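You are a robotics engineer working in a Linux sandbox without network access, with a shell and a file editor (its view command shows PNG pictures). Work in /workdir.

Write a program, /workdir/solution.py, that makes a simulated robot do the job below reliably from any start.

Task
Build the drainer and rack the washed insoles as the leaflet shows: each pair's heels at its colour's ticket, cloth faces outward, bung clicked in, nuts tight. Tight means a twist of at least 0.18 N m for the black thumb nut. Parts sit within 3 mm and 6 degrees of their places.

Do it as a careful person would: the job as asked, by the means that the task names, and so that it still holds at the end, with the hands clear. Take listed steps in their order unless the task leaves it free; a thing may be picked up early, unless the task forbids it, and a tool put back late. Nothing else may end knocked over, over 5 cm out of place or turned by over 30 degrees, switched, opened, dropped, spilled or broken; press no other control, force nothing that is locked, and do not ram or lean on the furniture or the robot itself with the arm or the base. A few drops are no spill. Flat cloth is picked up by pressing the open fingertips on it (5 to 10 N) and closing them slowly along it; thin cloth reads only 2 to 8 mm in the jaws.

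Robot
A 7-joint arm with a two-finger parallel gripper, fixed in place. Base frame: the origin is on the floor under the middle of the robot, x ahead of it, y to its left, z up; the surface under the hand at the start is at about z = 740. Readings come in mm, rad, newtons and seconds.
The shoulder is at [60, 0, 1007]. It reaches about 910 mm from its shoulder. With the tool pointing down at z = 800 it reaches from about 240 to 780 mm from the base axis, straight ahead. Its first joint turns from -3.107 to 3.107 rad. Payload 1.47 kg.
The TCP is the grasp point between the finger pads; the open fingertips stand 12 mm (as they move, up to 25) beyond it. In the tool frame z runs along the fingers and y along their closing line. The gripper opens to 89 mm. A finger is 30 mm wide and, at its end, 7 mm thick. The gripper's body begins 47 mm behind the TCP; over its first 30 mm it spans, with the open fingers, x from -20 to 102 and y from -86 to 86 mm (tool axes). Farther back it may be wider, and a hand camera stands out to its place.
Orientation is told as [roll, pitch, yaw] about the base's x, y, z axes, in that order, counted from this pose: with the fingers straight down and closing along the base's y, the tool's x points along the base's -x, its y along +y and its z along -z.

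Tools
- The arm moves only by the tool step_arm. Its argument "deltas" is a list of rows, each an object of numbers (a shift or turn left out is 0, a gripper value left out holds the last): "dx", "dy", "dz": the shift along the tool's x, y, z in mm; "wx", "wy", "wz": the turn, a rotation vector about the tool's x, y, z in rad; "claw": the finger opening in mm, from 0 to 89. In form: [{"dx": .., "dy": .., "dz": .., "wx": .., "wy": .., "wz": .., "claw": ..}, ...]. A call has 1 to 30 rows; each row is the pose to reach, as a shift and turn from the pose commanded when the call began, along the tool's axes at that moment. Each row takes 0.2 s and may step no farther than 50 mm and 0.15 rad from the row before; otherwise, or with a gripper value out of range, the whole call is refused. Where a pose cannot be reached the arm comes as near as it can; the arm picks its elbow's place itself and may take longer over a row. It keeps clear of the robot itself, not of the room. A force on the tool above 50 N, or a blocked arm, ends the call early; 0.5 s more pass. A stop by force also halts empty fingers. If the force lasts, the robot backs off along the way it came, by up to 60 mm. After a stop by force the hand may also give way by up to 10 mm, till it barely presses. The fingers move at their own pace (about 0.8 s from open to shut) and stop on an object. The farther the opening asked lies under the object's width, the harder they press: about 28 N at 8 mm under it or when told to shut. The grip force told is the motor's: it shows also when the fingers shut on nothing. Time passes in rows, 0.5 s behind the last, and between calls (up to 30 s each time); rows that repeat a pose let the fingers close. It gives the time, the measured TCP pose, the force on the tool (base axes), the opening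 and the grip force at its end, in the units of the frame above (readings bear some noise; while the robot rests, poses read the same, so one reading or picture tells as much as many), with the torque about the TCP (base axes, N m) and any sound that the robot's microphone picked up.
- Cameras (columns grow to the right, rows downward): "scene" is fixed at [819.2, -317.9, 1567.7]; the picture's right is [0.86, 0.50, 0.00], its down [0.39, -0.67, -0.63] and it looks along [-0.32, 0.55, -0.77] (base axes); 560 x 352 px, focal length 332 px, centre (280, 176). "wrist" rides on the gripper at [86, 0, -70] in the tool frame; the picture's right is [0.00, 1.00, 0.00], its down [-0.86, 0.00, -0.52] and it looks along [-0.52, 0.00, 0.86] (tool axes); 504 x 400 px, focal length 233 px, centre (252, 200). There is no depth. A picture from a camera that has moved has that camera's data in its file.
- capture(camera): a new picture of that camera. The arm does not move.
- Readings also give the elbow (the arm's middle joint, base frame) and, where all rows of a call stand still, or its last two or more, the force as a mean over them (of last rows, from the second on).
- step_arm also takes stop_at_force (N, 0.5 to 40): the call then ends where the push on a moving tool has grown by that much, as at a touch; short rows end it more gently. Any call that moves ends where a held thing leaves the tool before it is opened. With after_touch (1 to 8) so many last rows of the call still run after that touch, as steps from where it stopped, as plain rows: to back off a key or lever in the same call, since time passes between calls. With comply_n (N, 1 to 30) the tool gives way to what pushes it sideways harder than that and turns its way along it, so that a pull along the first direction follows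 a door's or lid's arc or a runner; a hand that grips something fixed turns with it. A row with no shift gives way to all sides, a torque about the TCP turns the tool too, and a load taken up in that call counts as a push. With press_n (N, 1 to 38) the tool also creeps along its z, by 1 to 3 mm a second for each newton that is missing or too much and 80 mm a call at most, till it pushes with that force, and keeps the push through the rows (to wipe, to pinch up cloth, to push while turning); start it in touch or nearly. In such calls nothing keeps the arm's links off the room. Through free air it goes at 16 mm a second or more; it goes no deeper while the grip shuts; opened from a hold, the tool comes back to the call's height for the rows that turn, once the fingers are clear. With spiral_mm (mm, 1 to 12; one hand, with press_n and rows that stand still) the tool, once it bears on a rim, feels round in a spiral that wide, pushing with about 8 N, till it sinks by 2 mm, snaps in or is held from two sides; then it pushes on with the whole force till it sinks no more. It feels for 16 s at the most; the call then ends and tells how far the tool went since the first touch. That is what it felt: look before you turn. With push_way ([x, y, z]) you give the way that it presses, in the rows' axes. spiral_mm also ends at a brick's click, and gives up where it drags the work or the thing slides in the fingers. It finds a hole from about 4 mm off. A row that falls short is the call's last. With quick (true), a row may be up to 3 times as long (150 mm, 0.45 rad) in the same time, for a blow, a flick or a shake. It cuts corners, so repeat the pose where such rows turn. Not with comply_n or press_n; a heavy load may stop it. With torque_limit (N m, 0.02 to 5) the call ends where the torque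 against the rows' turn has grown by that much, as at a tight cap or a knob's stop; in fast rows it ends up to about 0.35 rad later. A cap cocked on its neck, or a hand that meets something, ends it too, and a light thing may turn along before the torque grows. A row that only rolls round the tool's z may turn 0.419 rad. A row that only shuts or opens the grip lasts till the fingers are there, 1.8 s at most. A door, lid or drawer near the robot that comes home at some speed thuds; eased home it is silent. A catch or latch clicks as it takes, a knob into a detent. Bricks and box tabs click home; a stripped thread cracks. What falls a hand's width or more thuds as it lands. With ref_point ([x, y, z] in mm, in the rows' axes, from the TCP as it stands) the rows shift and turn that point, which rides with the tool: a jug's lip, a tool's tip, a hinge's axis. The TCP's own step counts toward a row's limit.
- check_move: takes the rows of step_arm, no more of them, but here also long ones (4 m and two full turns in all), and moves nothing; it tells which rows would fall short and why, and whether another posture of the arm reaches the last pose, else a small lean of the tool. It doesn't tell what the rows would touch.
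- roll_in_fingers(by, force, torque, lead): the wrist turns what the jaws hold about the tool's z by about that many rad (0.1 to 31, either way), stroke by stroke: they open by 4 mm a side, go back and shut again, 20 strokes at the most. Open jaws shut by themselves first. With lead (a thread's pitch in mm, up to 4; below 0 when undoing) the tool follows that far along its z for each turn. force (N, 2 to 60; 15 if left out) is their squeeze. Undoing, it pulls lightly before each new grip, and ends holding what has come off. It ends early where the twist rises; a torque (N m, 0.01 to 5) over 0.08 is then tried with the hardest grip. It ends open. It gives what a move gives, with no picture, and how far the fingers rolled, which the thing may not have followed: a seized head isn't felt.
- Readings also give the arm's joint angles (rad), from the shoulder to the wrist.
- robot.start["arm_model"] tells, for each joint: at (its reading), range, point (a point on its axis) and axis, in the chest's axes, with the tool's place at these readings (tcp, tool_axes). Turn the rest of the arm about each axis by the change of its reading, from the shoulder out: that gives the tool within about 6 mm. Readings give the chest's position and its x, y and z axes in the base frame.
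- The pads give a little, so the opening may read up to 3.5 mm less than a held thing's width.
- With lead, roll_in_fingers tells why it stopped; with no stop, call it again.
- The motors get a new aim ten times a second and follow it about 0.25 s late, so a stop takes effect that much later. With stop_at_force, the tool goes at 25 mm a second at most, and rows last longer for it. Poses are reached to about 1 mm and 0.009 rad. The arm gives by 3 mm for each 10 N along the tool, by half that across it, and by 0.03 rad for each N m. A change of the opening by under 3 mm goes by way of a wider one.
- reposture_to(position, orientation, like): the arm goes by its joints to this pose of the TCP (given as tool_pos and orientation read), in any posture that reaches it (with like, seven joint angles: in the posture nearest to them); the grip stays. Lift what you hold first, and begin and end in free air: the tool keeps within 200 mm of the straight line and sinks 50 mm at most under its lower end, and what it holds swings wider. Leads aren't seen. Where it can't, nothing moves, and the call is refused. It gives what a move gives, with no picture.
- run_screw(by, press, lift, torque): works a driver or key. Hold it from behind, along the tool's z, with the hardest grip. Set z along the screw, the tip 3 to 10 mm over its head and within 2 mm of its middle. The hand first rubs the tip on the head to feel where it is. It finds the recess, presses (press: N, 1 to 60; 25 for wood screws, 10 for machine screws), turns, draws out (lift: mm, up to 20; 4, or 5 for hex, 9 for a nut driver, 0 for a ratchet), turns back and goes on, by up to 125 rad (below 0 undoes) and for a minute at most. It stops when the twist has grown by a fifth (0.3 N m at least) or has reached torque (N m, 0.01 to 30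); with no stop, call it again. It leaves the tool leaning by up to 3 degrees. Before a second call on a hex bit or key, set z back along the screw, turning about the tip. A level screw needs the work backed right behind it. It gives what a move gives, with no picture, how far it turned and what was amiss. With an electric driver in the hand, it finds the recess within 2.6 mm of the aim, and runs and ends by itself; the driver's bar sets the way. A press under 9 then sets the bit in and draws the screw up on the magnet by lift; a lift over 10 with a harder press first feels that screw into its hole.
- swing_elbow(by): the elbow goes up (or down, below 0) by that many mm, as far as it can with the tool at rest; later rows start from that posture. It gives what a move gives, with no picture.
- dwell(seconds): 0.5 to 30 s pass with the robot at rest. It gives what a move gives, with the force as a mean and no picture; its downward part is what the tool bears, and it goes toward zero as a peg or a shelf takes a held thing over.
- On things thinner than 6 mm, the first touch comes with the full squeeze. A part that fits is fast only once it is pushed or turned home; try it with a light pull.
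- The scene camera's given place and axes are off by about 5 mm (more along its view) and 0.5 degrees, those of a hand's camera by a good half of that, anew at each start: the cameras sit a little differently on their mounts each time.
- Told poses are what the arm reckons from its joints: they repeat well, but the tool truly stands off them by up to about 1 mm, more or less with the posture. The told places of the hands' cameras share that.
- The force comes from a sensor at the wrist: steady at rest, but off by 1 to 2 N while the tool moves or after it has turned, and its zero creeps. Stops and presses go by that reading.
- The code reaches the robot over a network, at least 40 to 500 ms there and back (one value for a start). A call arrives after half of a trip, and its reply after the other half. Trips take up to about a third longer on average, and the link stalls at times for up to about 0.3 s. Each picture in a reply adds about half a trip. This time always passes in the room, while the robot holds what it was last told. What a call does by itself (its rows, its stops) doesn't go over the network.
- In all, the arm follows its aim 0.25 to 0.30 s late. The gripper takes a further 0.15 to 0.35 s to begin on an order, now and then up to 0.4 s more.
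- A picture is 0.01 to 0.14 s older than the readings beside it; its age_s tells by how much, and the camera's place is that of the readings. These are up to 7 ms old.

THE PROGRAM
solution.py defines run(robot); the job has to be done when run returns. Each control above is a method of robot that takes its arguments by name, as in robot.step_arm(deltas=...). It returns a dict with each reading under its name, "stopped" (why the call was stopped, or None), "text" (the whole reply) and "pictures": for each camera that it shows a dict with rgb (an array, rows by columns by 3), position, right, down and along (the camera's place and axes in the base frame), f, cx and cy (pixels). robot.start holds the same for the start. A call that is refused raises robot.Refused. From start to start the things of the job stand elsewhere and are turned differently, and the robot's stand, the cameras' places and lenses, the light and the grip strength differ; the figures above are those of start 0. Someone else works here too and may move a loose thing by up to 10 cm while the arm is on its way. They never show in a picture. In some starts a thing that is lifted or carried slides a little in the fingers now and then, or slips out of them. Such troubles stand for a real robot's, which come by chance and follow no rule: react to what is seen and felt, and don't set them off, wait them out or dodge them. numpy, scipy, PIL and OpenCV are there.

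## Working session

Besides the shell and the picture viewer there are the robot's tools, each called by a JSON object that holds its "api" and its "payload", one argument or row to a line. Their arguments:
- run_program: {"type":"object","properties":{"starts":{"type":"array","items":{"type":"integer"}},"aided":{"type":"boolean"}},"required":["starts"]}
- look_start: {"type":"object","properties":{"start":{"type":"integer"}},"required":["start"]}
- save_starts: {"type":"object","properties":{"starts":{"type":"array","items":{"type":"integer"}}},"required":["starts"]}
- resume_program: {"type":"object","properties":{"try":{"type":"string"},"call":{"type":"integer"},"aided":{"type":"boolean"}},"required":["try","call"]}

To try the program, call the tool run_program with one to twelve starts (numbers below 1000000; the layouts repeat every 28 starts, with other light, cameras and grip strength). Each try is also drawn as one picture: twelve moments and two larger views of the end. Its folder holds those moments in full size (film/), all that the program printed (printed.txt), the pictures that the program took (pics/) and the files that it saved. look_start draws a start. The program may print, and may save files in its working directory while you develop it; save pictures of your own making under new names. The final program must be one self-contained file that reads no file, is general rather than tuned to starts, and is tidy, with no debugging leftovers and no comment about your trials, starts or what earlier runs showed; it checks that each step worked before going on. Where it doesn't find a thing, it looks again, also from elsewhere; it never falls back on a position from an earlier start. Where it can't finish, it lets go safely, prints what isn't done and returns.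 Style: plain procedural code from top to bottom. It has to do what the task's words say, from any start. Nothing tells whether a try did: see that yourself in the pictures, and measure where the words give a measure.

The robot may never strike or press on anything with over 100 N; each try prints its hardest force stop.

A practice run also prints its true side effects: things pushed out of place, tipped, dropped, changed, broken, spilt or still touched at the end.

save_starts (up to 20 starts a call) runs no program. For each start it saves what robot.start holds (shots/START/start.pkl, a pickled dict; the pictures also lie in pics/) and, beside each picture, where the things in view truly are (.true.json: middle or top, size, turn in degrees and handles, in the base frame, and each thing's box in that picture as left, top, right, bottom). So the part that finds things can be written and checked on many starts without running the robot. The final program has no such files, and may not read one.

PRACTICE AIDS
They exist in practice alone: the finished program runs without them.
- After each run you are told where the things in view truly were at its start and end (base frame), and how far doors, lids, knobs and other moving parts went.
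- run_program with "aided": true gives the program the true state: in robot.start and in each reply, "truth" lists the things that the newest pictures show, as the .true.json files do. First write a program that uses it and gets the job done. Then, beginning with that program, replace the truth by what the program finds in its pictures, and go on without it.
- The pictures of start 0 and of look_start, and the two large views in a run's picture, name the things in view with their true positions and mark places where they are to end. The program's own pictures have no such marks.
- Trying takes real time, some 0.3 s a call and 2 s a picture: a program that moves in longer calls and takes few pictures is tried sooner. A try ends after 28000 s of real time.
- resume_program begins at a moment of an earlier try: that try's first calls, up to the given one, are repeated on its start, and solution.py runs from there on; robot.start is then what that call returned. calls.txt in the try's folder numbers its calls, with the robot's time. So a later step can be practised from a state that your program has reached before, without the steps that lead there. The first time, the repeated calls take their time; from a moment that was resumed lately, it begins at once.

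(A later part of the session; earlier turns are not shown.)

```bash
cd /workdir && cat src/d_find.py src/d_free.py
```

```text
# ---------------------------------------------------------------- finding things

def balance_colours(views):
    """Scale the camera's colours so that the table shows in its known colour."""
    pixels = []
    for view in views:
        below = camera_of(view)[:3, 3] * (1, 1, 0) + lattice(range(-90, 91, 6), range(-90, 91, 6), [STATE['table']])
        outward = 140 * unit((below.mean(0) - SHOULDER) * (1, 1, 0))
        pixels.append(sample(view['soft'], project(view, below + outward)[None])[0])
    pixels = np.log(np.vstack(pixels) + 1.0)
    pixels = pixels[pixels.mean(1) > np.percentile(pixels.mean(1), 80) - 0.3]
    tints = pixels - pixels.mean(1, keepdims=True)
    alike = norm(tints[::10, None] - tints, axis=2) < 0.012
    common = alike.sum(1) > 0.4 * alike.sum(1).max()
    warmest = np.argmax(np.where(common, tints[::10, 0] - tints[::10, 2] + 0.04 * alike.mean(1) / alike.mean(1).max(), -9))
    STATE['gain'] = np.float32(COLOURS['table'] / np.exp(np.median(pixels[alike[warmest]], 0)))
    for view in views:
        view['soft'] *= STATE['gain']


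def likeness(pixels, colour):
    """How much pixels look like a colour in any light, from 0 to 1; 'bright' runs from -1 to 1."""
    seen = np.log(pixels + np.float32(12))
    if colour == 'bright':
        return np.clip(2.5 * (seen[..., 2] - np.float32(np.log(COLOURS['table'][2] + 12))), -1, 0.6)
    if colour == 'edge':
        return np.max([likeness(pixels, pair) for pair in PAIRS], 0)
    known = np.log(np.float32(COLOURS['steel' if colour == 'pale' else colour]) + 12)
    light = (seen - known).mean(-1)
    tint = norm(seen - known - light[..., None], axis=-1)
    spread = dict(steel=0.06, pale=0.2, black=0.2).get(colour, 0.07 + 0.3 * float(norm(known - known.mean())))
    shade = np.maximum(light - 0.25, 0) + np.maximum(-light - (9 if colour == 'black' else 0.5), 0)
    return np.exp(-(tint / spread) ** 2 - (shade / 0.3) ** 2)


def open_pixels(view, item):
    """1 where a view shows neither the hand nor another known thing, the pan aside."""
    mask = np.ones(view['soft'].shape[:2], np.float32)
    known = [other for other in others_than(item) if other['kind'] not in ('pan', 'block') and other['base'] is not item]
    for other in [view['hand']] + known:
        for solid in other['solids']:
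            points = apply(other['pose'], solid['edges'][:, 0])
            points = points[apply(inv(camera_of(view)), points)[:, 2] > 15]
            if len(points):
                cv2.fillConvexPoly(mask, cv2.convexHull(np.int32(np.round(project(view, points)))), 0)
    return mask


def propose(item, views, centre, span):
    """The poses within a square round the centre where the views show a standing thing's colours best."""
    marks = marks_of(item)
    radius = max(norm(points[:, :2], axis=1).max() for _, _, points in marks)
    cell = 6.0 if item['kind'] == 'leaflet' else 3.0
    inner, pad = int(span / cell), int(radius / cell) + 2
    steps = np.arange(-inner - pad, inner + pad + 1) * cell
    ground = np.stack(np.broadcast_arrays(centre[0] + steps[:, None], centre[1] + steps, STATE['table']), -1)
    masks, layers = [open_pixels(view, item) for view in views], {}
    for colour, height in {(colour, round(z)) for colour, _, points in marks for z in points[:, 2]}:
        total, seen = 0, 0.3
        for view, mask in zip(views, masks):
            pixels = project(view, ground + (0, 0, height))
            valid = sample(mask, pixels) * inside(view, pixels)
            total, seen = total + valid * sample(likeness(view['soft'], colour), pixels), seen + valid
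        layers[colour, height] = cv2.GaussianBlur(total / seen, (0, 0), 0.6)
    size = 2 * inner + 1
    best, best_yaw = np.full((size, size), -9, np.float32), np.zeros((size, size))
    full = 2 * np.pi if item['kind'] in ('leaflet', 'tub') else np.pi
    for yaw in np.arange(0, full, 1.5 * cell / radius):
        score = np.zeros_like(best)
        for colour, weight, points in marks:
            for x, y, z in apply(pose(yaw=yaw), points):
                i, j = pad + round(x / cell), pad + round(y / cell)
                score += weight / len(points) * layers[colour, round(z)][i:i + size, j:j + size]
        best_yaw[score > best] = yaw
        best = np.maximum(best, score)
    found = []
    for _ in range(4):
        i, j = np.unravel_index(best.argmax(), best.shape)
        found.append((best[i, j], pose(*ground[pad + i, pad + j], best_yaw[i, j])))
        cv2.circle(best, (int(j), int(i)), 6, -9, -1)
    return found


def best_views(item, views, count=4):
    shown = [len(seen_edges(view, item)[0]) / norm(camera_of(view)[:3, 3] - middle_of(item)) for view in views]
    return [views[i] for i in np.argsort(shown)[::-1][:count] if shown[i] > 0]


def rests_of(item):
    """The ways in which a thing may stand or lie, with its middle over the origin."""
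    rests = [np.eye(4)]
    for angle in TIPS.get(item['kind'], ()):
        points = apply(twist(turn=(angle, 0, 0)), item['points'])
        rests.append(twist((0, np.sin(angle) * size_of(item)[2] / 2, -points[:, 2].min()), (angle, 0, 0)))
    return rests


def ground_at(points):
    """How high the floor of the pan or the tub lies over the table, if any of the points is over one."""
    return FLOOR * any((abs(apply(inv(item['pose']), points)[..., :2]) < HOLLOW[item['kind']]).all(-1).any()
                       for item in THINGS if item['kind'] in HOLLOW)


def count_teeth(comb, views):
    """Shift a comb by whole teeth to where the views show its ends."""
    frame, scores = comb['pose'], {}
    for teeth in range(-3, 4):
        comb['pose'] = frame @ pose(28 * teeth)
        scores[teeth] = agreement(comb, views) - 0.015 * abs(teeth)
    comb['pose'] = frame @ pose(28 * max(scores, key=scores.get))


def search(item, views, centre, span):
    """Set a standing thing to the pose at which the views show it best, and tell how well they do."""
    tried, kind, proposals = [], item['kind'], propose(item, views, centre, span)
    for (score, frame), yaw in itertools.product(proposals, (0, np.pi) if kind == 'pan' else [0]):
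        if score >= proposals[0][0] - 0.2:
            set_pose(item, raised(frame, ground_at(frame[:3, 3]) * (kind in ENTRY)) @ pose(yaw=yaw))
            edges = fit(item, best_views(item, views), (3, 2))
            tried.append((score * edges, item['pose'], score, edges))
    tried.sort(key=lambda entry: -entry[0])
    STATE['tried'] = tried #DEV
    there = [entry for entry in tried if norm(entry[1][:2, 3] - tried[0][1][:2, 3]) < 35 and entry[0] >= tried[0][0] - 0.2]
    set_pose(item, max(there, key=lambda entry: entry[3] + 0.2 * entry[2])[1])
    if kind == 'comb':
        count_teeth(item, best_views(item, views))
    return tried[0][0]


def colours_at(item, views, points):
    """The colours that the views show at those of a thing's points that nothing hides."""
    colours = [np.zeros((0, 3), np.float32)]
    for view in views:
        eye, places = camera_of(view)[:3, 3], apply(item['pose'], points)
        depth = cast([item, view['hand']] + others_than(item), eye, unit(places - eye))[0]
        shown = inside(view, project(view, places)) & (depth > norm(places - eye, axis=1) - 1)
        colours.append(sample(view['soft'], project(view, places)[None])[0][shown])
    return np.vstack(colours)


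def sort_by_colour(kind, holder, places, colours, views):
    """Add the things that stand at the holder's places, each with the colour that shows there."""
    spots = lattice((-7, 0, 7), [0], [40])
    costs = np.zeros((len(places), len(colours), 2))
    for j, colour in enumerate(colours):
        item = model(kind, colour)
        if kind == 'insole':
            spots = item['points'][(item['points'][:, 2] > 50) & (item['points'][:, 1] > 2.9)] * (1, 0, 1)
        for i, turn in itertools.product(range(len(places)), (0, 1)):
            item['pose'] = holder['pose'] @ places[i] @ pose(yaw=turn * np.pi)
            alike = likeness(colours_at(item, views, spots), colour)
            costs[i, j, turn] = -np.log(alike.sum() / (len(alike) + 1) + 1e-6)
    items = []
    for i, j in zip(*linear_sum_assignment(costs.min(2))):
        frame = holder['pose'] @ places[i] @ pose(yaw=costs[i, j].argmin() * np.pi)
        items.append(dict(model(kind, colours[j]), pose=frame, base=holder))
    THINGS.extend(items)
    STATE['costs'] = costs #DEV
    return items


def cloth_side(insole, views):
    """Above 0 where the cloth, which is darker and more coloured than the foam, faces along the insole's y."""
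    faces = [colours_at(insole, views, lattice(range(45, 91, 9), [y], (54, 59, 64))) for y in (-3, 3)]
    if min(map(len, faces)) < 5:
        return 0.0
    darkest = [np.log(np.median(face, 0).min() + 12) for face in faces]
    return darkest[0] - darkest[1]


# ---------------------------------------------------------------- finding a fallen part in any pose

def likeness_to(pixels, item):
    shades = dict(comb=['dim_white'], handle=['dim_teal'], insole=['foam', 'lit_foam']).get(item['kind'], [])
    return np.max([likeness(pixels, colour) for colour in [item['colour'], *shades]], 0)


def clues_of(view, part):
    """For each pixel its colour, how far it is like the part and unlike what is known there, and how far off that is."""
    rows, columns = np.indices(view['soft'].shape[:2])[:, ::2, ::2]
    pixels, scene = np.c_[columns.ravel(), rows.ravel()], others_than(part)
    depth, _, owner = cast(scene + [view['hand']], camera_of(view)[:3, 3], rays_of(view, pixels))
    depth, owner = (cv2.resize(np.float32(a).reshape(rows.shape), view['soft'].shape[1::-1], interpolation=cv2.INTER_NEAREST)
                    for a in (depth * inside(view, pixels), owner))
    shades, doubt = np.log(cv2.GaussianBlur(view['soft'], (0, 0), 1) + 12), np.zeros_like(depth)
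    for index in np.unique(owner[owner < len(scene)]).astype(int):
        kind = 'table' if index < 0 else scene[index]['kind']
        area = cv2.dilate(np.uint8(owner == index), None, iterations=16 if kind == 'leaflet' else 2) > 0
        if kind in ('table', 'pan'):
            # Only a slight tint or a deep shade tells grey cloth and foam from the table and the steel.
            typical = likeness(view['soft'][area], 'steel' if kind == 'pan' else kind) ** 2 + 1e-6
            change = shades[area] - np.average(shades[area], 0, typical)
            usual = np.exp(-(change.std(1) / 0.017) ** 4 - (np.minimum(change.mean(1), 0) / 0.6) ** 4)
            usual *= part['colour'] in PAIRS
        else:
            usual = np.maximum(likeness_to(view['soft'][area], scene[index]), (owner[area] == index) * (kind == 'leaflet'))
        doubt[area] = np.maximum(doubt[area], usual)
    return np.dstack([np.log(view['soft'] + 30), likeness_to(view['soft'], part) * (1 - 0.75 * doubt), depth])


def outline_scores(part, frames, views, clues):
    """For many poses at once, how well the views show the part's colour just inside its outline and not outside."""
    edges = np.vstack([solid['edges'] for solid in part['solids'] if np.ptp(solid['bounds'][:, 2]) > 0.5])
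    point, _, face1, face2 = np.float32(np.random.default_rng(0).permutation(edges)[:200]).transpose(1, 0, 2)
    total, count = 0, 0
    for view, clue in zip(views, clues):
        relative, sides = np.float32(inv(camera_of(view)) @ frames), []
        front1, front2 = (inv(relative)[:, :3, 3] @ face.T > np.sum(face * point, 1) for face in (face1, face2))
        which, edge = np.nonzero(front1 != front2)
        for out in (-1.7, 2.2):
            local = relative[:, :3, :3].reshape(-1, 3) @ (point + out * (face1 + face2)).T
            local = local.reshape(len(frames), 3, -1)[which, :, edge] + relative[which, :3, 3]
            pixel = local[:, :2] / np.maximum(local[:, 2:], 1) * view['f'] + view['centre'] + 0.5
            column, row = np.int32(np.clip(pixel, 0, np.array(clue.shape[1::-1]) - 1)).T
            sides.append(clue[row, column])
        inner, outer = sides
        shown = norm(local, axis=1) < inner[:, 4] + 5
        contrast = np.tanh(2.5 * norm(inner[:, :3] - outer[:, :3], axis=1))
        value = inner[:, 3] * (0.25 + 0.45 * contrast + 0.3 * (1 - outer[:, 3]))
        total = total + np.bincount(which, shown * value, len(frames))
        count = count + np.bincount(which, 0.5 + 0.5 * shown, len(frames))
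    sunk = STATE['table'] - (frames[:, 2, :3] @ point.T).min(1) - frames[:, 2, 3]
    upside_down = (frames[:, 2, 2] < -0.7) * (1.0 if part['kind'] == 'comb' else 0.1)
    return total / count - 0.02 * np.maximum(sunk - 1, 0) - upside_down


def twists(shifts, turns):
    frames = np.tile(np.eye(4), (len(turns), 1, 1))
    frames[:, :3, :3], frames[:, :3, 3] = Rotation.from_rotvec(turns).as_matrix(), shifts
    return frames


def first_guesses(part, views, clues, span, rng, count=9000):
    """Poses at random that put a point of the part where all the views show its colour."""
    centre, table = middle_of(part)[:2], STATE['table']
    spots = rng.uniform((*centre - span, table), (*centre + span, table + ROD_TOP), (300000, 3))
    votes, voters = 0, 0.5
    for view, clue in zip(views, clues):
        alike, depth = sample(clue[..., 3:], project(view, spots).reshape(500, -1, 2)).reshape(-1, 2).T
        shown = norm(spots - camera_of(view)[:3, 3], axis=1) < depth
        votes, voters = votes + alike * shown, voters + 0.2 + 0.8 * shown
    chance = (votes / voters) ** 8 + 1e-12
    spots = spots[rng.choice(len(spots), count, p=chance / chance.sum())]
    yaws = yaw_of(part['pose']) + rng.normal(0, rng.choice((0.2, 9, 9), count))
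    tips = rng.choice((0, 0, 0, 0.5, 1, 1.57, 1.57, 2.1, 3.14), count) * rng.choice((-1, 1), count)
    tilts = rng.normal(0, rng.choice((0.03, 0.12), (count, 1)), (count, 3)) + np.outer(tips, (1, 0, 0))
    points = rng.choice(part['points'], count)
    return twists(spots, np.outer(yaws, (0, 0, 1))) @ twists(0, tilts) @ twists(-points, 0 * points)


def ranked(frames, scores, middle):
    """The best of the frames first; one that lies where better ones do counts less."""
    order = np.argsort(-scores)[:1200]
    centres = (frames[order] @ middle)[:, :3, 3]
    rivals = np.tril(norm(centres[:, None] - centres, axis=2) < 15, -1).sum(1)
    return frames[order[np.argsort(0.06 * np.log1p(rivals) - scores[order])]]


def best_outlines(part, views, clues, span):
    """The poses whose outlines fit best, after ever smaller random steps from the first guesses."""
    rng, middle, size = np.random.default_rng(len(views)), pose(*bounds_of(part).mean(0)), size_of(part)
    frames = np.vstack([[part['pose']], first_guesses(part, views, clues, span, rng)])
    scores, levers = outline_scores(part, frames, views, clues), np.sqrt(size @ size - size ** 2) / 2
    for step, count in zip(np.geomspace(4 + size.max() / 25, 0.7, 30), np.geomspace(400, 30, 30).astype(int)):
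        moves = rng.normal(0, step, (count * 12, 6)) * (rng.random((count * 12, 6)) < 0.5)
        moves[::12] = 0
        frames = np.repeat(ranked(frames, scores, middle)[:count], 12, 0)
        frames = frames @ middle @ twists(moves[:, :3], moves[:, 3:] / levers) @ inv(middle)
        scores = outline_scores(part, frames, views, clues)
        best = scores.reshape(count, 12).argmax(1) + 12 * np.arange(count)
        frames, scores = frames[best], scores[best]
    return ranked(frames, scores, middle)[:10 if part['colour'] in PAIRS else 4]


def rolled(part, frame, angle):
    """A part's frame turned about its x through its middle."""
    middle = bounds_of(part).mean(0)
    return frame @ twist(middle, (angle, 0, 0)) @ pose(*-middle)


def face_up(part, frame):
    """Of the turns about its z that leave a part the same, the one with its y most upward."""
    if part['kind'] in ROUND:
        return frame @ pose(yaw=np.arctan2(-frame[2, 0], frame[2, 1]))
    return frame @ pose(yaw=np.pi * (frame[2, 1] < 0 and part['kind'] != 'insole'))


def variants_of(part, frame):
    """Poses with much the same outline as the frame's, each with its slack: free, upright or at rest."""
    frame, centre = face_up(part, frame), apply(frame, bounds_of(part).mean(0))
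    rolls = dict(comb=[np.pi], handle=(0.8, 1.6, 2.4), nut=[np.pi / 2]).get(part['kind'], [])
    variants = [(rolled(part, frame, roll), FREELY) for roll in (0, *rolls)]
    variants.append((rolled(part, frame, -np.arctan2(frame[2, 1], frame[2, 2])), UNROLLED))
    for rest in rests_of(part) if part['kind'] != 'insole' else []:
        count = 1 if abs(rest[2, 2]) > 0.9 else 8 if part['kind'] == 'bung' else 2
        for yaw in yaw_of(frame) + np.arange(count) * 2 * np.pi / count:
            resting = pose(*centre[:2], STATE['table'] + ground_at(centre), yaw) @ rest
            if -12 < centre[2] - apply(resting, bounds_of(part).mean(0))[2] < 30:
                variants.append((resting, ON_TABLE))
    return variants


def search_freely(part, views, span):
    """Set a part to the pose, upright or not, at which the views show it best, and tell how well they do."""
    clues, tried = [clues_of(view, part) for view in views], []
    STATE['tried'] = [] #DEV
    for frame in [*best_outlines(part, views, clues, span), part['pose'], *part.get('home', ())[:1]]:
        for part['pose'], slack in variants_of(part, frame):
            if part['kind'] == 'comb':
                count_teeth(part, views)
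            edges = fit(part, views, (4, 3, 2), slack, pose(*middle_of(part), yaw_of(part['pose'])))
            outline = outline_scores(part, part['pose'][None], views, clues)[0]
            tried.append((edges + 0.7 * outline + {FREELY: 0, UNROLLED: 0.04, ON_TABLE: 0.07}[slack], part['pose']))
            STATE['tried'].append((tried[-1][0], 0, 0, edges, outline, tried[-1][0])) #DEV
    STATE['tried'].sort(reverse=True) #DEV
    score, part['pose'] = max(tried, key=lambda entry: entry[0])
    lowest = min(apply(part['pose'], part['points']), key=lambda point: point[2])
    sunk = STATE['table'] + ground_at(0.8 * lowest + 0.2 * middle_of(part)) - lowest[2]
    part['pose'] = raised(face_up(part, part['pose']), max(sunk, 0))
    return score


def set_top_end(part, views, before):
    """Tell a part's like ends apart: its top falls away from where it was, and a ticket's top bears its number."""
    away = (middle_of(part) - apply(before, bounds_of(part).mean(0))) * (1, 1, 0)
    evidence = part['pose'][:3, 2] @ (before[:3, 2] + 0.3 * unit(away))
    if part['kind'] == 'ticket' and part['pose'][2, 1] > 0.5:
        ends = [colours_at(part, views, lattice(range(-7, 8, 2), [3], range(z, z + 11, 2))) for z in (5, 25)]
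        if min(map(len, ends)) > 20:
            evidence = ends[1].min(1).std() - ends[0].min(1).std()
    if evidence < 0 and part['kind'] in ('ticket', 'post', 'handle', 'nut'):
        part['pose'] = face_up(part, rolled(part, part['pose'], np.pi))
```

```bash
cd /workdir && cat src/e_arm.py src/f_plan.py
```

```text
# ---------------------------------------------------------------- moving the arm

def bearing_of(point):
    return np.arctan2(point[1] - SHOULDER[1], point[0] - SHOULDER[0])


def tool_at(point, heading, pitch=0.0):
    """The tool at a point, its camera toward the heading and its fingers pitched that way."""
    return pose(*point, heading) @ DOWN @ twist(turn=(0, pitch, 0))


def posture(tool):
    """For a tool pose with the elbow up: the joint angles, the arm's stretch and points along its outer links."""
    axis = tool[:3, 2]
    flange = tool[:3, 3] - 246.8 * axis - SHOULDER
    forearm = unit(flange)
    for _ in range(8):
        link = unit(forearm - axis * (forearm @ axis))
        wrist = flange - 76 * link
        swing = np.arctan2(wrist[1], wrist[0])
        bend = np.arccos(np.clip((wrist @ wrist - 297.7 ** 2 - 351.2 ** 2) / (2 * 297.7 * 351.2), -1, 1))
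        upper = np.arctan2(norm(wrist[:2]), wrist[2]) - np.arctan2(351.2 * np.sin(bend), 297.7 + 351.2 * np.cos(bend))
        outward, up = np.array([np.cos(swing), np.sin(swing), 0]), np.array([0, 0, 1.0])
        forearm = np.sin(upper + bend + 0.2225) * outward + np.cos(upper + bend + 0.2225) * up
    across, hinge = np.cross(up, outward), np.cross(link, axis)
    joints = [swing, upper - 0.1773, 0, bend + 0.3998, np.arctan2(np.cross(across, hinge) @ forearm, across @ hinge),
              np.arccos(np.clip(forearm @ axis, -1, 1)), np.arctan2(-hinge @ tool[:3, 0], link @ tool[:3, 0])]
    elbow = 297.7 * (np.sin(upper) * outward + np.cos(upper) * up)
    links = np.vstack([np.linspace(flange + 70 * axis, flange, 3), np.linspace(wrist, elbow, 7)]) + SHOULDER
    return np.array(joints), norm(wrist), links


def strain(tool):
    """How awkward a tool pose is for the arm; infinite where it is out of reach."""
    joints, stretch, links = posture(tool)
    folded = norm((links[3] - SHOULDER)[:2]) < 95 or abs(joints[0] - bearing_of(tool[:3, 3])) > 1
    if not 140 < stretch < 641 or not 0.2 < joints[5] < 2.9 or abs(joints[6]) > 2.95 or folded:
        return np.inf
    return (max(stretch - 620, 0) / 25) ** 2 + 0.02 * abs(joints[6]) + 0.1 * abs(joints[4]) + max(tool[2, 2] + 0.5, 0)


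def within_reach(tool):
    """The pose drawn toward the shoulder's axis as far as the arm's length asks."""
    inward = pose(*(-4 * unit((tool[:3, 3] - SHOULDER)[:2])))
    for _ in range(100):
        if posture(tool)[1] < 641:
            break
        tool = inward @ tool
    return tool


def note(reply):
    tool = twist(reply['tool_pos'], Rotation.from_euler('xyz', reply['orientation']).as_rotvec())
    STATE.update(tool=tool @ pose(yaw=np.pi) @ DOWN, opening=reply['gripper_width'], force=np.array(reply['ft_force']),
                 torque=np.array(reply['wrist_torque']), joints=np.array(reply['joint angles']))
    dev_note(reply) #DEV
    return reply


def line(start, goal, pace):
    """Poses in even steps of at most pace (mm) from the start to the goal."""
    whole = inv(start) @ goal
    count = int(max(norm(whole[:3, 3]) / pace, norm(turn_of(whole)) / 0.14)) + 1
    return [start @ twist(whole[:3, 3] * part, turn_of(whole) * part) for part in np.arange(1, count + 1) / count]


def follow(path, claw=None, **options):
    """Run the tool through the poses and keep track of the pose commanded."""
    for first in range(0, len(path), 30):
        poses = path[first:first + 30]
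        steps = [inv(STATE['aim']) @ frame for frame in poses]
        rows = [dict(zip(('dx', 'dy', 'dz', 'wx', 'wy', 'wz'), map(float, (*step[:3, 3], *turn_of(step)))),
                     **({} if claw is None else dict(claw=float(claw)))) for step in steps]
        reply = note(STATE['robot'].step_arm(deltas=rows, **options))
        STATE['aim'] = poses[-1].copy()
        lag = inv(STATE['aim']) @ STATE['tool']
        if reply['stopped'] or 'press_n' in options or norm(lag[:3, 3]) > 15:
            axis = STATE['tool'][:3, 2]
            STATE['aim'] = (STATE['tool'] if norm(turn_of(lag)) > 0.03 else STATE['aim']).copy()
            STATE['aim'][:3, 3] = STATE['tool'][:3, 3] - 0.15 * (STATE['force'] + axis * (STATE['force'] @ axis))
            break
    check_grip()
    return reply


def check_grip():
    held = STATE['held']
    if held is not None and STATE['opening'] < 0.6 * STATE['width']:
        held['pose'], STATE['held'] = STATE['tool'] @ STATE['in_hand'], None
        raise RuntimeError('it slipped out of the fingers')


def move(goal, pace=45.0):
    """Move in a straight line through free air."""
    for _ in range(2):
        if follow(line(STATE['aim'], goal, pace))['stopped']:
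            raise RuntimeError('a move was stopped')
        if norm(STATE['tool'][:3, 3] - goal[:3, 3]) < 3.5:
            return
        STATE['aim'] = STATE['tool']
    raise RuntimeError('a move fell short')


def feel(goal, force, pace=4.0):
    """Move toward the goal till the push grows by the force; tell whether it did."""
    return bool(follow(line(STATE['aim'], goal, pace), stop_at_force=force)['stopped'])


def settle(goal, points, tolerance=0.5):
    """Trim the pose till the given points (tool frame) stand over their goals."""
    for _ in range(4):
        error = apply(goal, points) - apply(STATE['tool'], points)
        dev('  settle', error.ravel()) #DEV
        if norm(error[:, :2], axis=1).max() < tolerance and abs(error[:, 2]).max() < 1:
            break
        lag = inv(STATE['tool']) @ goal
        follow([STATE['aim'] @ twist(0.8 * lag[:3, 3], 0.8 * turn_of(lag))])


def set_claw(opening):
    follow([STATE['aim']], claw=np.clip(opening, 0, 89))


def tool_of(joints):
    """The tool's pose at the given joint angles."""
    arm, frame = STATE['arm'], pose(z=SHOULDER[2])
    for angle, at, point, axis in zip(joints, arm['at'], np.array(arm['point']), np.array(arm['axis'])):
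        frame = frame @ twist(point, unit(axis) * (angle - at)) @ pose(*-point)
    return frame @ twist(arm['tcp'], turn_of(np.array(arm['tool_axes']).T))


def clearance(tool, obstacles):
    """How near the hand, the forearm and what is held come to the obstacles and the table."""
    held, links = STATE['held'], posture(tool)[2]
    high = obstacles[obstacles[:, 2] > links[:, 2].min() - 80]
    room = [gaps(hand_boxes(STATE['opening']), apply(inv(tool), obstacles)).min(),
            lowest_of(tool, STATE['opening']).min() - STATE['table'],
            norm(links[:, None] - high, axis=2).min(initial=999) - 45]
    if held is not None:
        frame = tool @ STATE['in_hand']
        room += [gaps(bounds_of(held)[None], apply(inv(frame), obstacles))[0],
                 apply(frame, held['points'])[:, 2].min() - STATE['table'] - 15]
    return min(room)


def swing_to(goal, splits=3):
    """Go by the joints, with the elbow up; a swing that is refused or would pass near something goes in two."""
    robot, joints, obstacles = STATE['robot'], posture(goal)[0], obstacles_for(STATE['held'])
    between = [tool_of(angles) for angles in np.linspace(STATE['joints'], joints, 17)]
    room = [clearance(frame, obstacles) for frame in between]
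    if not splits or min(room) > min(28, room[0] - 5, room[-1] - 5):
        angles = Rotation.from_matrix((goal @ DOWN @ pose(yaw=np.pi))[:3, :3]).as_euler('xyz')
        try:
            reply = note(robot.reposture_to(position=goal[:3, 3].tolist(), orientation=angles.tolist(),
                                            like=joints.tolist()))
            STATE['aim'] = STATE['tool'] if reply['stopped'] else goal
            check_grip()
            if reply['stopped']:
                raise RuntimeError(f"a swing was stopped ({reply['stopped']})")
            return
        except robot.Refused:
            dev('  refused', splits, STATE['joints'], joints) #DEV
            if not splits:
                move(goal)
                return
    dev('  split', min(room)) #DEV
    level = (between[0][2, 3] + between[-1][2, 3]) / 2
    swing_to(within_reach(raised(between[8], max(level - between[8][2, 3], 0) + 12 * splits)), splits - 1)
    swing_to(goal, splits - 1)


def way_up(tool, hang):
    """Poses from the tool's up to where something that hangs so far below it clears the rods and a comb on end."""
    tops = [STATE['table'] + ROD_TOP] + [item['pose'][2, 3] + 120 for item in others_than(STATE['held']) if on_end(item)]
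    rise = max(max(tops) + 40 + hang - tool[2, 3], 0)
    return [within_reach(raised(tool, height)) for height in np.linspace(0, rise, int(np.ceil(rise / 36)) + 1)]


def hang_of(tool):
    """How far the hand and what it holds reach below the TCP."""
    lowest = lowest_of(tool, 20).min() - 5
    if STATE['held'] is not None:
        lowest = min(lowest, apply(tool @ STATE['in_hand'], STATE['held']['points'])[:, 2].min())
    return tool[2, 3] - lowest


def climb():
    path = way_up(STATE['aim'], hang_of(STATE['aim']))[1:]
    if path and follow(path)['stopped']:
        raise RuntimeError('the way up was stopped')


def lowest_clear(tool, obstacles):
    """The least height at which the loaded tool has room there."""
    height = STATE['table'] + hang_of(tool) + 320
    for step in (160, 80, 40, 20, 10, 5):
        if clearance(within_reach(raised(tool, height - step - tool[2, 3])), obstacles) > 24:
            height -= step
    return height


def inland(point):
    """How far a point lies within the part of the table that the things were found on."""
    return cv2.pointPolygonTest(STATE['spread'], (float(point[0]), float(point[1])), True)


def carry(goal):
    """Bring the held part to the goal, round what is tall and low over the rest; tell whether it got there."""
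    start, joints, obstacles, routes = STATE['aim'], posture(goal)[0], obstacles_for(STATE['held']), []
    count = int(max(norm((goal - start)[:2, 3]) / 25, abs(joints - STATE['joints']).max() / 0.12)) + 2
    arc = [start] + [tool_of(angles) for angles in np.linspace(STATE['joints'], joints, count)[1:-1]] + [goal]
    for bulge in (0, 60, -60, 120, -120)[:1 + 2 * (count // 7)]:
        way = [pose(*out * unit((frame[:3, 3] - SHOULDER)[:2])) @ frame
               for frame, out in zip(arc, bulge * np.sin(np.linspace(0, np.pi, count)))]
        if not bulge or all(inland(frame[:3, 3]) > 40 and strain(frame) < 1 for frame in way[2:-2]):
            heights = maximum_filter1d([lowest_clear(frame, obstacles) for frame in way], 3)
            heights = np.minimum(np.maximum.accumulate(heights), np.maximum.accumulate(heights[::-1])[::-1])
            routes.append((heights.mean() + abs(bulge) / 10,
                           [within_reach(raised(frame, z - frame[2, 3])) for frame, z in zip(way, heights)]))
    way = [start] + min(routes, key=lambda route: route[0])[1] + [goal]
    path = [frame for here, there in zip(way, way[1:]) for frame in line(here, there, 32)]
    dev('  carry', len(path), np.int32([r[0] - STATE['table'] for r in routes]), np.int32([f[2, 3] - STATE['table'] for f in way])[::3]); path = dev_carry(path) #DEV
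    if follow(path)['stopped']:
        raise RuntimeError('the way was stopped')
    dev('  settle carried', STATE['joints'] - joints) #DEV
    return norm((STATE['tool'] - goal)[:3, 3]) < 4 and abs(STATE['joints'] - joints).max() < 0.8


def travel(goal):
    """Go to the goal; the empty hand goes up, over everything and down."""
    if STATE['held'] is not None and carry(goal):
        return
    climb()
    path = way_up(goal, hang_of(goal))[::-1]
    swing_to(path[0])
    if path[1:] and follow(path[1:])['stopped']:
        raise RuntimeError('the way down was stopped')


def look():
    note(STATE['robot'].dwell(seconds=0.5))
    check_grip()
    picture = STATE['robot'].capture(camera='wrist')['pictures']['wrist']
    if STATE['held'] is not None:
        STATE['held']['pose'] = STATE['tool'] @ STATE['in_hand']
    dev_look() #DEV
    return view_of(picture, STATE['tool'], STATE['opening'])


def look_from(tool):
    travel(within_reach(tool))
    return look()


# ---------------------------------------------------------------- choosing grips

@functools.lru_cache
def hand_boxes(opening):
    """The hand as boxes in the tool frame (least and greatest corner): four for the fingers, two for their links."""
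    half, tip = opening / 2, fingertip(opening)
    boxes = [[(-wide, side * half, low), (wide, side * (half + thick), high)] for wide, thick, low, high in
             ((15, 9, tip - 24, tip), (15, 14, tip - 45, tip - 24), (20, 42, -100, tip - 45)) for side in (-1, 1)]
    boxes += [[(-38, -52, -150), (38, 52, -47)], [(-58, -52, -125), (-35, 52, -72)],
              [(35, -24, -150), (99, 24, -58)], [(35, -24, -150), (114, 24, -76)]]
    return np.sort(np.array(boxes, float), 1)


def gaps(boxes, points):
    """For each box how near the points come to it; below 0 where one is inside."""
    outside = np.maximum(boxes[:, None, 0] - points, points - boxes[:, None, 1])
    return (norm(np.maximum(outside, 0), axis=2) + np.minimum(outside.max(2), 0)).min(1, initial=99)


def obstacles_for(part):
    """Points on all the other things, on the pegs of the posts' stand and on the robot's own foot."""
    foot = [np.c_[circle(75, *SHOULDER[:2]), np.full(20, z)] for z in np.arange(STATE['table'], SHOULDER[2] + 60, 20)]
    pegs = [apply(item['pose'], lattice((-33, -27, 27, 33), (-3, 3), range(10, 56, 9)))
            for item in THINGS if item['kind'] == 'stand']
    return np.vstack(foot + pegs + [apply(item['pose'], item['points']) for item in others_than(part)])


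def lowest_of(tool, opening):
    """The height of the lowest corner of each of the hand's boxes."""
    return tool[2, 3] + (hand_boxes(opening) * tool[2, :3]).min(1).sum(1)


def crowding(tool, opening, obstacles):
    """A cost for how near the hand and arm come to the obstacles and the table; infinite where they would touch."""
    boxes, local = hand_boxes(opening), apply(inv(tool), obstacles)
    near = gaps(boxes, local[np.all((local > (-80, -110, -170)) & (local < (140, 110, 45)), 1)])
    lowest = lowest_of(tool, opening) - STATE['table']
    lowest[:4] -= ground_at(apply(tool, lattice((-15, 15), (-opening / 2 - 8, opening / 2 + 8), [fingertip(opening)])))
    links = posture(tool)[2]
    high = obstacles[obstacles[:, 2] > links[:, 2].min() - 80]
    body = min(near[4:].min(), lowest[4:].min() - FLOOR, links[:, 2].min() - STATE['table'] - 58,
               norm(links[:, None] - high, axis=2).min(initial=999) - 58)
    if near[:4].min() < 0.5 or lowest[:4].min() < 0.5 or body < 4:
        return np.inf
    lacking = np.subtract((4, 4, 2, 16), (near[:2].min(), near[:4].min(), lowest[:4].min(), body))
    return np.maximum(lacking, 0) @ (0.4, 0.1, 0.3, 0.06)


def backed(tool, distance):
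    """The tool drawn back along its pads, as nearly upward as they allow."""
    slope = tool[2, 1]
    return pose(*distance * unit((0, 0, 1) - slope * tool[:3, 1] - slope ** 2 * tool[:3, 2])) @ tool


def visit_cost(tool, opening, obstacles, height):
    """The cost of a tool pose and of the way to it from above, which is straight up to the given height."""
    if lowest_of(tool, opening).min() < STATE['table']:
        return np.inf
    cost, worst = strain(tool) + strain(raised(tool, height)), 0
    for frame in [tool, backed(tool, 16)] + way_up(backed(tool, 32), 100) if cost < np.inf else []:
        worst = max(worst, crowding(frame, opening, obstacles) if strain(frame) < np.inf else np.inf)
        if worst == np.inf:
            break
    return cost + worst


def grip_at(x, low, heading, pitch, corner, width):
    """The tool with its fingertips down to the given height; pitched, they meet the part toward their lower corner."""
    corner *= np.clip(pitch / 0.4, -1, 1)
    place = (x, 0, low + (15 - abs(corner)) * abs(np.sin(pitch)))
    return tool_at(place, heading, pitch) @ pose(corner, 0, -fingertip(width))


def grips_of(part):
    """Ways to hold a part, cheapest first: cost, the tool's pose in the part's frame, and the width gripped."""
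    kind = part['kind']
    if kind == 'insole':
        top = np.array(SOLE[4:19]) * PAIRS[part['colour']] / 258
        spots = [(abs(x - 30) / 150, x, np.interp(x, *top.T) - 24, 0, 6) for x in (-75, -45, -15, 30, 45, 60, 75)]
    elif kind in ROUND:
        low, width = dict(bung=(10.5, 15), nut=(2.5, 27), post=(104, 18))[kind]
        spots = [(0, 0, low, yaw, width) for yaw in np.arange(12) * np.pi / 12]
    else:
        spots = dict(comb=[(abs(x) / 60, x, 22, 0, 14) for x in range(-112, 113, 28)],
                     handle=[(abs(x) / 60, x, 2, 0, 26) for x in range(-60, 61, 30)],
                     ticket=[(0, 0, 19, 0, 6), (1, 0, 19, np.pi / 2, 24)])[kind]
    pitches = 0.14 * (np.arange(-2, 6) if kind in HALF_SPAN else np.arange(-6, 8))
    grips = [(cost + 1.5 * abs(pitch), grip_at(x, low, yaw + flip, pitch, 0 if kind == 'insole' else 7, width), width)
             for cost, x, low, yaw, width in spots for flip in (0, np.pi) for pitch in pitches]
    return sorted(grips, key=lambda grip: grip[0])


def fallen_grips(part):
    """More ways to hold a fallen part, from all round; a corner of the pads leaves room to turn it up."""
    # Each spot: cost, the point gripped, the axis of closing, the width, and how far it is from the pads' middle and tip.
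    size = PAIRS.get(part['colour'], 0) / 258
    spots = dict(bung=[(0, (0, 0, 7.5), 0, 22, 7, 3)],
                 insole=[(1, (x * size, 0, z * size), 1, 6, 0, -depth) for depth in (4, 18)
                         for x, z in ((-100, 29), (62, 56), (100, 48))] + [(2, (110 * size, 0, 46 * size), 2, 74 * size, 0, 2)]
                 + [(-x / 100, (x, 0, 29 * size), 2, 58 * size, corner, 1.2) for x in (-25, -55, -85) for corner in (0, 13)],
                 nut=[(0, (0, 0, z), 0, 27, 4.5, 1) for z in (2.7, 10)] + [(0, (0, 0, 6.3), 0, 27, 0, 3.5)],
                 post=[(abs(z - 115) / 100, (0, 0, z), 0, 18, 10, 4.5) for z in (115, 90, 65, 40, 15)],
                 ticket=[(0, (0, 0, 30), 0, 24, 13.5, 1.2), (1, (0, 0, 10), 0, 24, 10, 1.2),
                         (1, (0, 0, 20), 2, 40, 6, 1.2), (0, (0, 0, 30), 1, 6, 8, 4), (1, (0, 0, 10), 1, 6, 8, 4)],
                 comb=[(abs(x) / 40, (x, 0, 24), axis, width, corner, 5) for x in range(-112, 113, 28)
                       for axis, width, corner in ((2, 48, 0), (2, 48, 10), (1, 14, 0))],
                 handle=[(abs(x) / 60, (x, 0, 6), axis, width, 0, 4) for x in range(-120, 121, 30)
                         for axis, width in ((1, 26), (2, 12))]).get(part['kind'], [])
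    across = pose(yaw=np.pi / 2), np.eye(4), twist(turn=(np.pi / 2, 0, 0))
    return [(1 + cost, pose(*point) @ across[axis] @ tool_at((0, 0, 0), flip, pitch)
             @ pose(side, 0, depth - fingertip(width)), width) for cost, point, axis, width, corner, depth in spots
            for flip in (0, np.pi) for side in {-corner, corner} for pitch in np.arange(-44, 44) * np.pi / 44]


def turns_of(part):
    """The ways in which a part may be turned as it goes into its seat; an insole may only lean a little."""
    if part['kind'] == 'insole':
        return [twist((0, 14 * lean, 0), (lean, 0, 0)) for lean in (0, -0.035, 0.035)]
    count = 24 if part['kind'] in ROUND else 2
    return [pose(yaw=2 * np.pi * i / count) for i in range(count)]


def leaned(grip, lean, width):
    """The grip leaned sideways about its fingertips, which reaches farther."""
    tips = pose(z=fingertip(width))
    return grip @ tips @ twist((0, 0, -min(width / 2 + 6, 16) * abs(lean)), (lean, 0, 0)) @ inv(tips)


def may_end(part, tool, width):
    """Whether a part might be set down with the tool so: not leaning too far, and above the table."""
    return (abs(tool[2, 1]) < (0.9 if part['kind'] == 'insole' else 0.6) and tool[2, 2] < 0.3
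            and lowest_of(tool, width).min() > STATE['table'] + 0.5)


def choose_grip(part, grips, targets, height, leans=(0,), least=np.inf):
    """The cheapest way to hold a part that serves both where it is and at one of the targets, or None."""
    obstacles, plan, lift, arrivals = obstacles_for(part), None, FREEING.get(part['kind'], 20), {}
    tools = [(cost + 10 * abs(lean) + 3 * abs((part['pose'] @ grip)[2, 1]), grip, width, lean)
             for cost, grip, width in grips if (part['pose'] @ grip)[2, 2] < 0.3
             and any(may_end(part, target @ grip, width) for target in targets)
             and gaps(hand_boxes(width)[6:], apply(inv(grip), part['points'])).min() > 3 for lean in leans]
    for cost, grip, width, lean in sorted(tools, key=lambda tool: tool[0]):
        tool = part['pose'] @ leaned(grip, lean, width)
        if cost > 0.75 * least:
            break
        if lowest_of(tool, width).min() < STATE['table'] or crowding(tool, width, obstacles) == np.inf:
            continue
        taking, opening = min((visit_cost(tool, width + play, obstacles, lift) + tightness, min(width + play, 89))
                              for play, tightness in ((5, 1), (10, 0.05), (20, 0)))
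        cost += taking + sum(2 for miss in part['misses']
                             if norm((tool - miss)[:3, 3]) < 12 and abs(tool[:3, 1] @ miss[:3, 1]) > 0.9)
        for target in targets if cost < least else ():
            end = target @ grip
            key = tuple(np.round(end, 2).ravel())
            if key not in arrivals:
                arrivals[key] = visit_cost(end, width + 10, obstacles, height) if may_end(part, end, width) else np.inf
                arrivals[key] += 40 * abs(end[2, 1]) * (part['kind'] != 'insole' or target[2, 2] > 0.9)
            if cost + arrivals[key] < least:
                least, plan = cost + arrivals[key], dict(grip=grip, lean=lean, width=width, opening=opening, target=target)
    dev(' plan', least, plan and (plan['grip'][:3, 3], np.arcsin(plan['grip'][2, 0]), plan['lean'])) #DEV
    return plan


def spins_for(part, rest):
    """The turns about the upright with which a part at rest takes up about the same room."""
    count = 2 if np.ptp(apply(rest, part['points'])[:, :2], axis=0).max() > 60 else 8
    return [pose(yaw=2 * np.pi * i / count) for i in range(count)]


def free_spots(part, rest):
    """Poses for a part at rest on the bare table, spread out between the other things, the roomiest first."""
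    obstacles, points, spots, spread = obstacles_for(part), apply(rest, part['points']), [], []
    bounds = np.array([[(*points.min(0)[:2], -9), (*points.max(0)[:2], 999)]])
    corners = lattice(*bounds[0].T[:2], [0])
    for radius, bearing, yaw in lattice(range(360, 641, 40), STATE['ahead'] + np.arange(-1.2, 1.2, 0.05), np.arange(6)):
        frame = pose(*SHOULDER[:2], STATE['table'], bearing) @ pose(radius, yaw=yaw * np.pi / 6)
        if min(map(inland, apply(frame, corners))) > 5 and not ground_at(frame[:3, 3]):
            room = gaps(bounds, apply(inv(frame), obstacles))[0]
            if room > 14:
                spots.append((min(room, 60) - norm(frame[:2, 3] - part['pose'][:2, 3]) / 30, frame))
    for _, frame in sorted(spots, key=lambda spot: -spot[0]):
        if len(spread) < 8 and all(norm(frame[:3, 3] - other[:3, 3]) > 50 for other in spread):
            spread.append(frame)
    spots = [frame @ turn @ rest for frame in spread for turn in spins_for(part, rest)]
    # A small part that lies with its top toward the robot is the easiest to turn up.
    return [spot for spot in spots if part['kind'] in HALF_SPAN
            or spot[:2, 2] @ unit((SHOULDER - spot[:3, 3])[:2]) > 0.7 * norm(spot[:2, 2]) - 0.01]
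```

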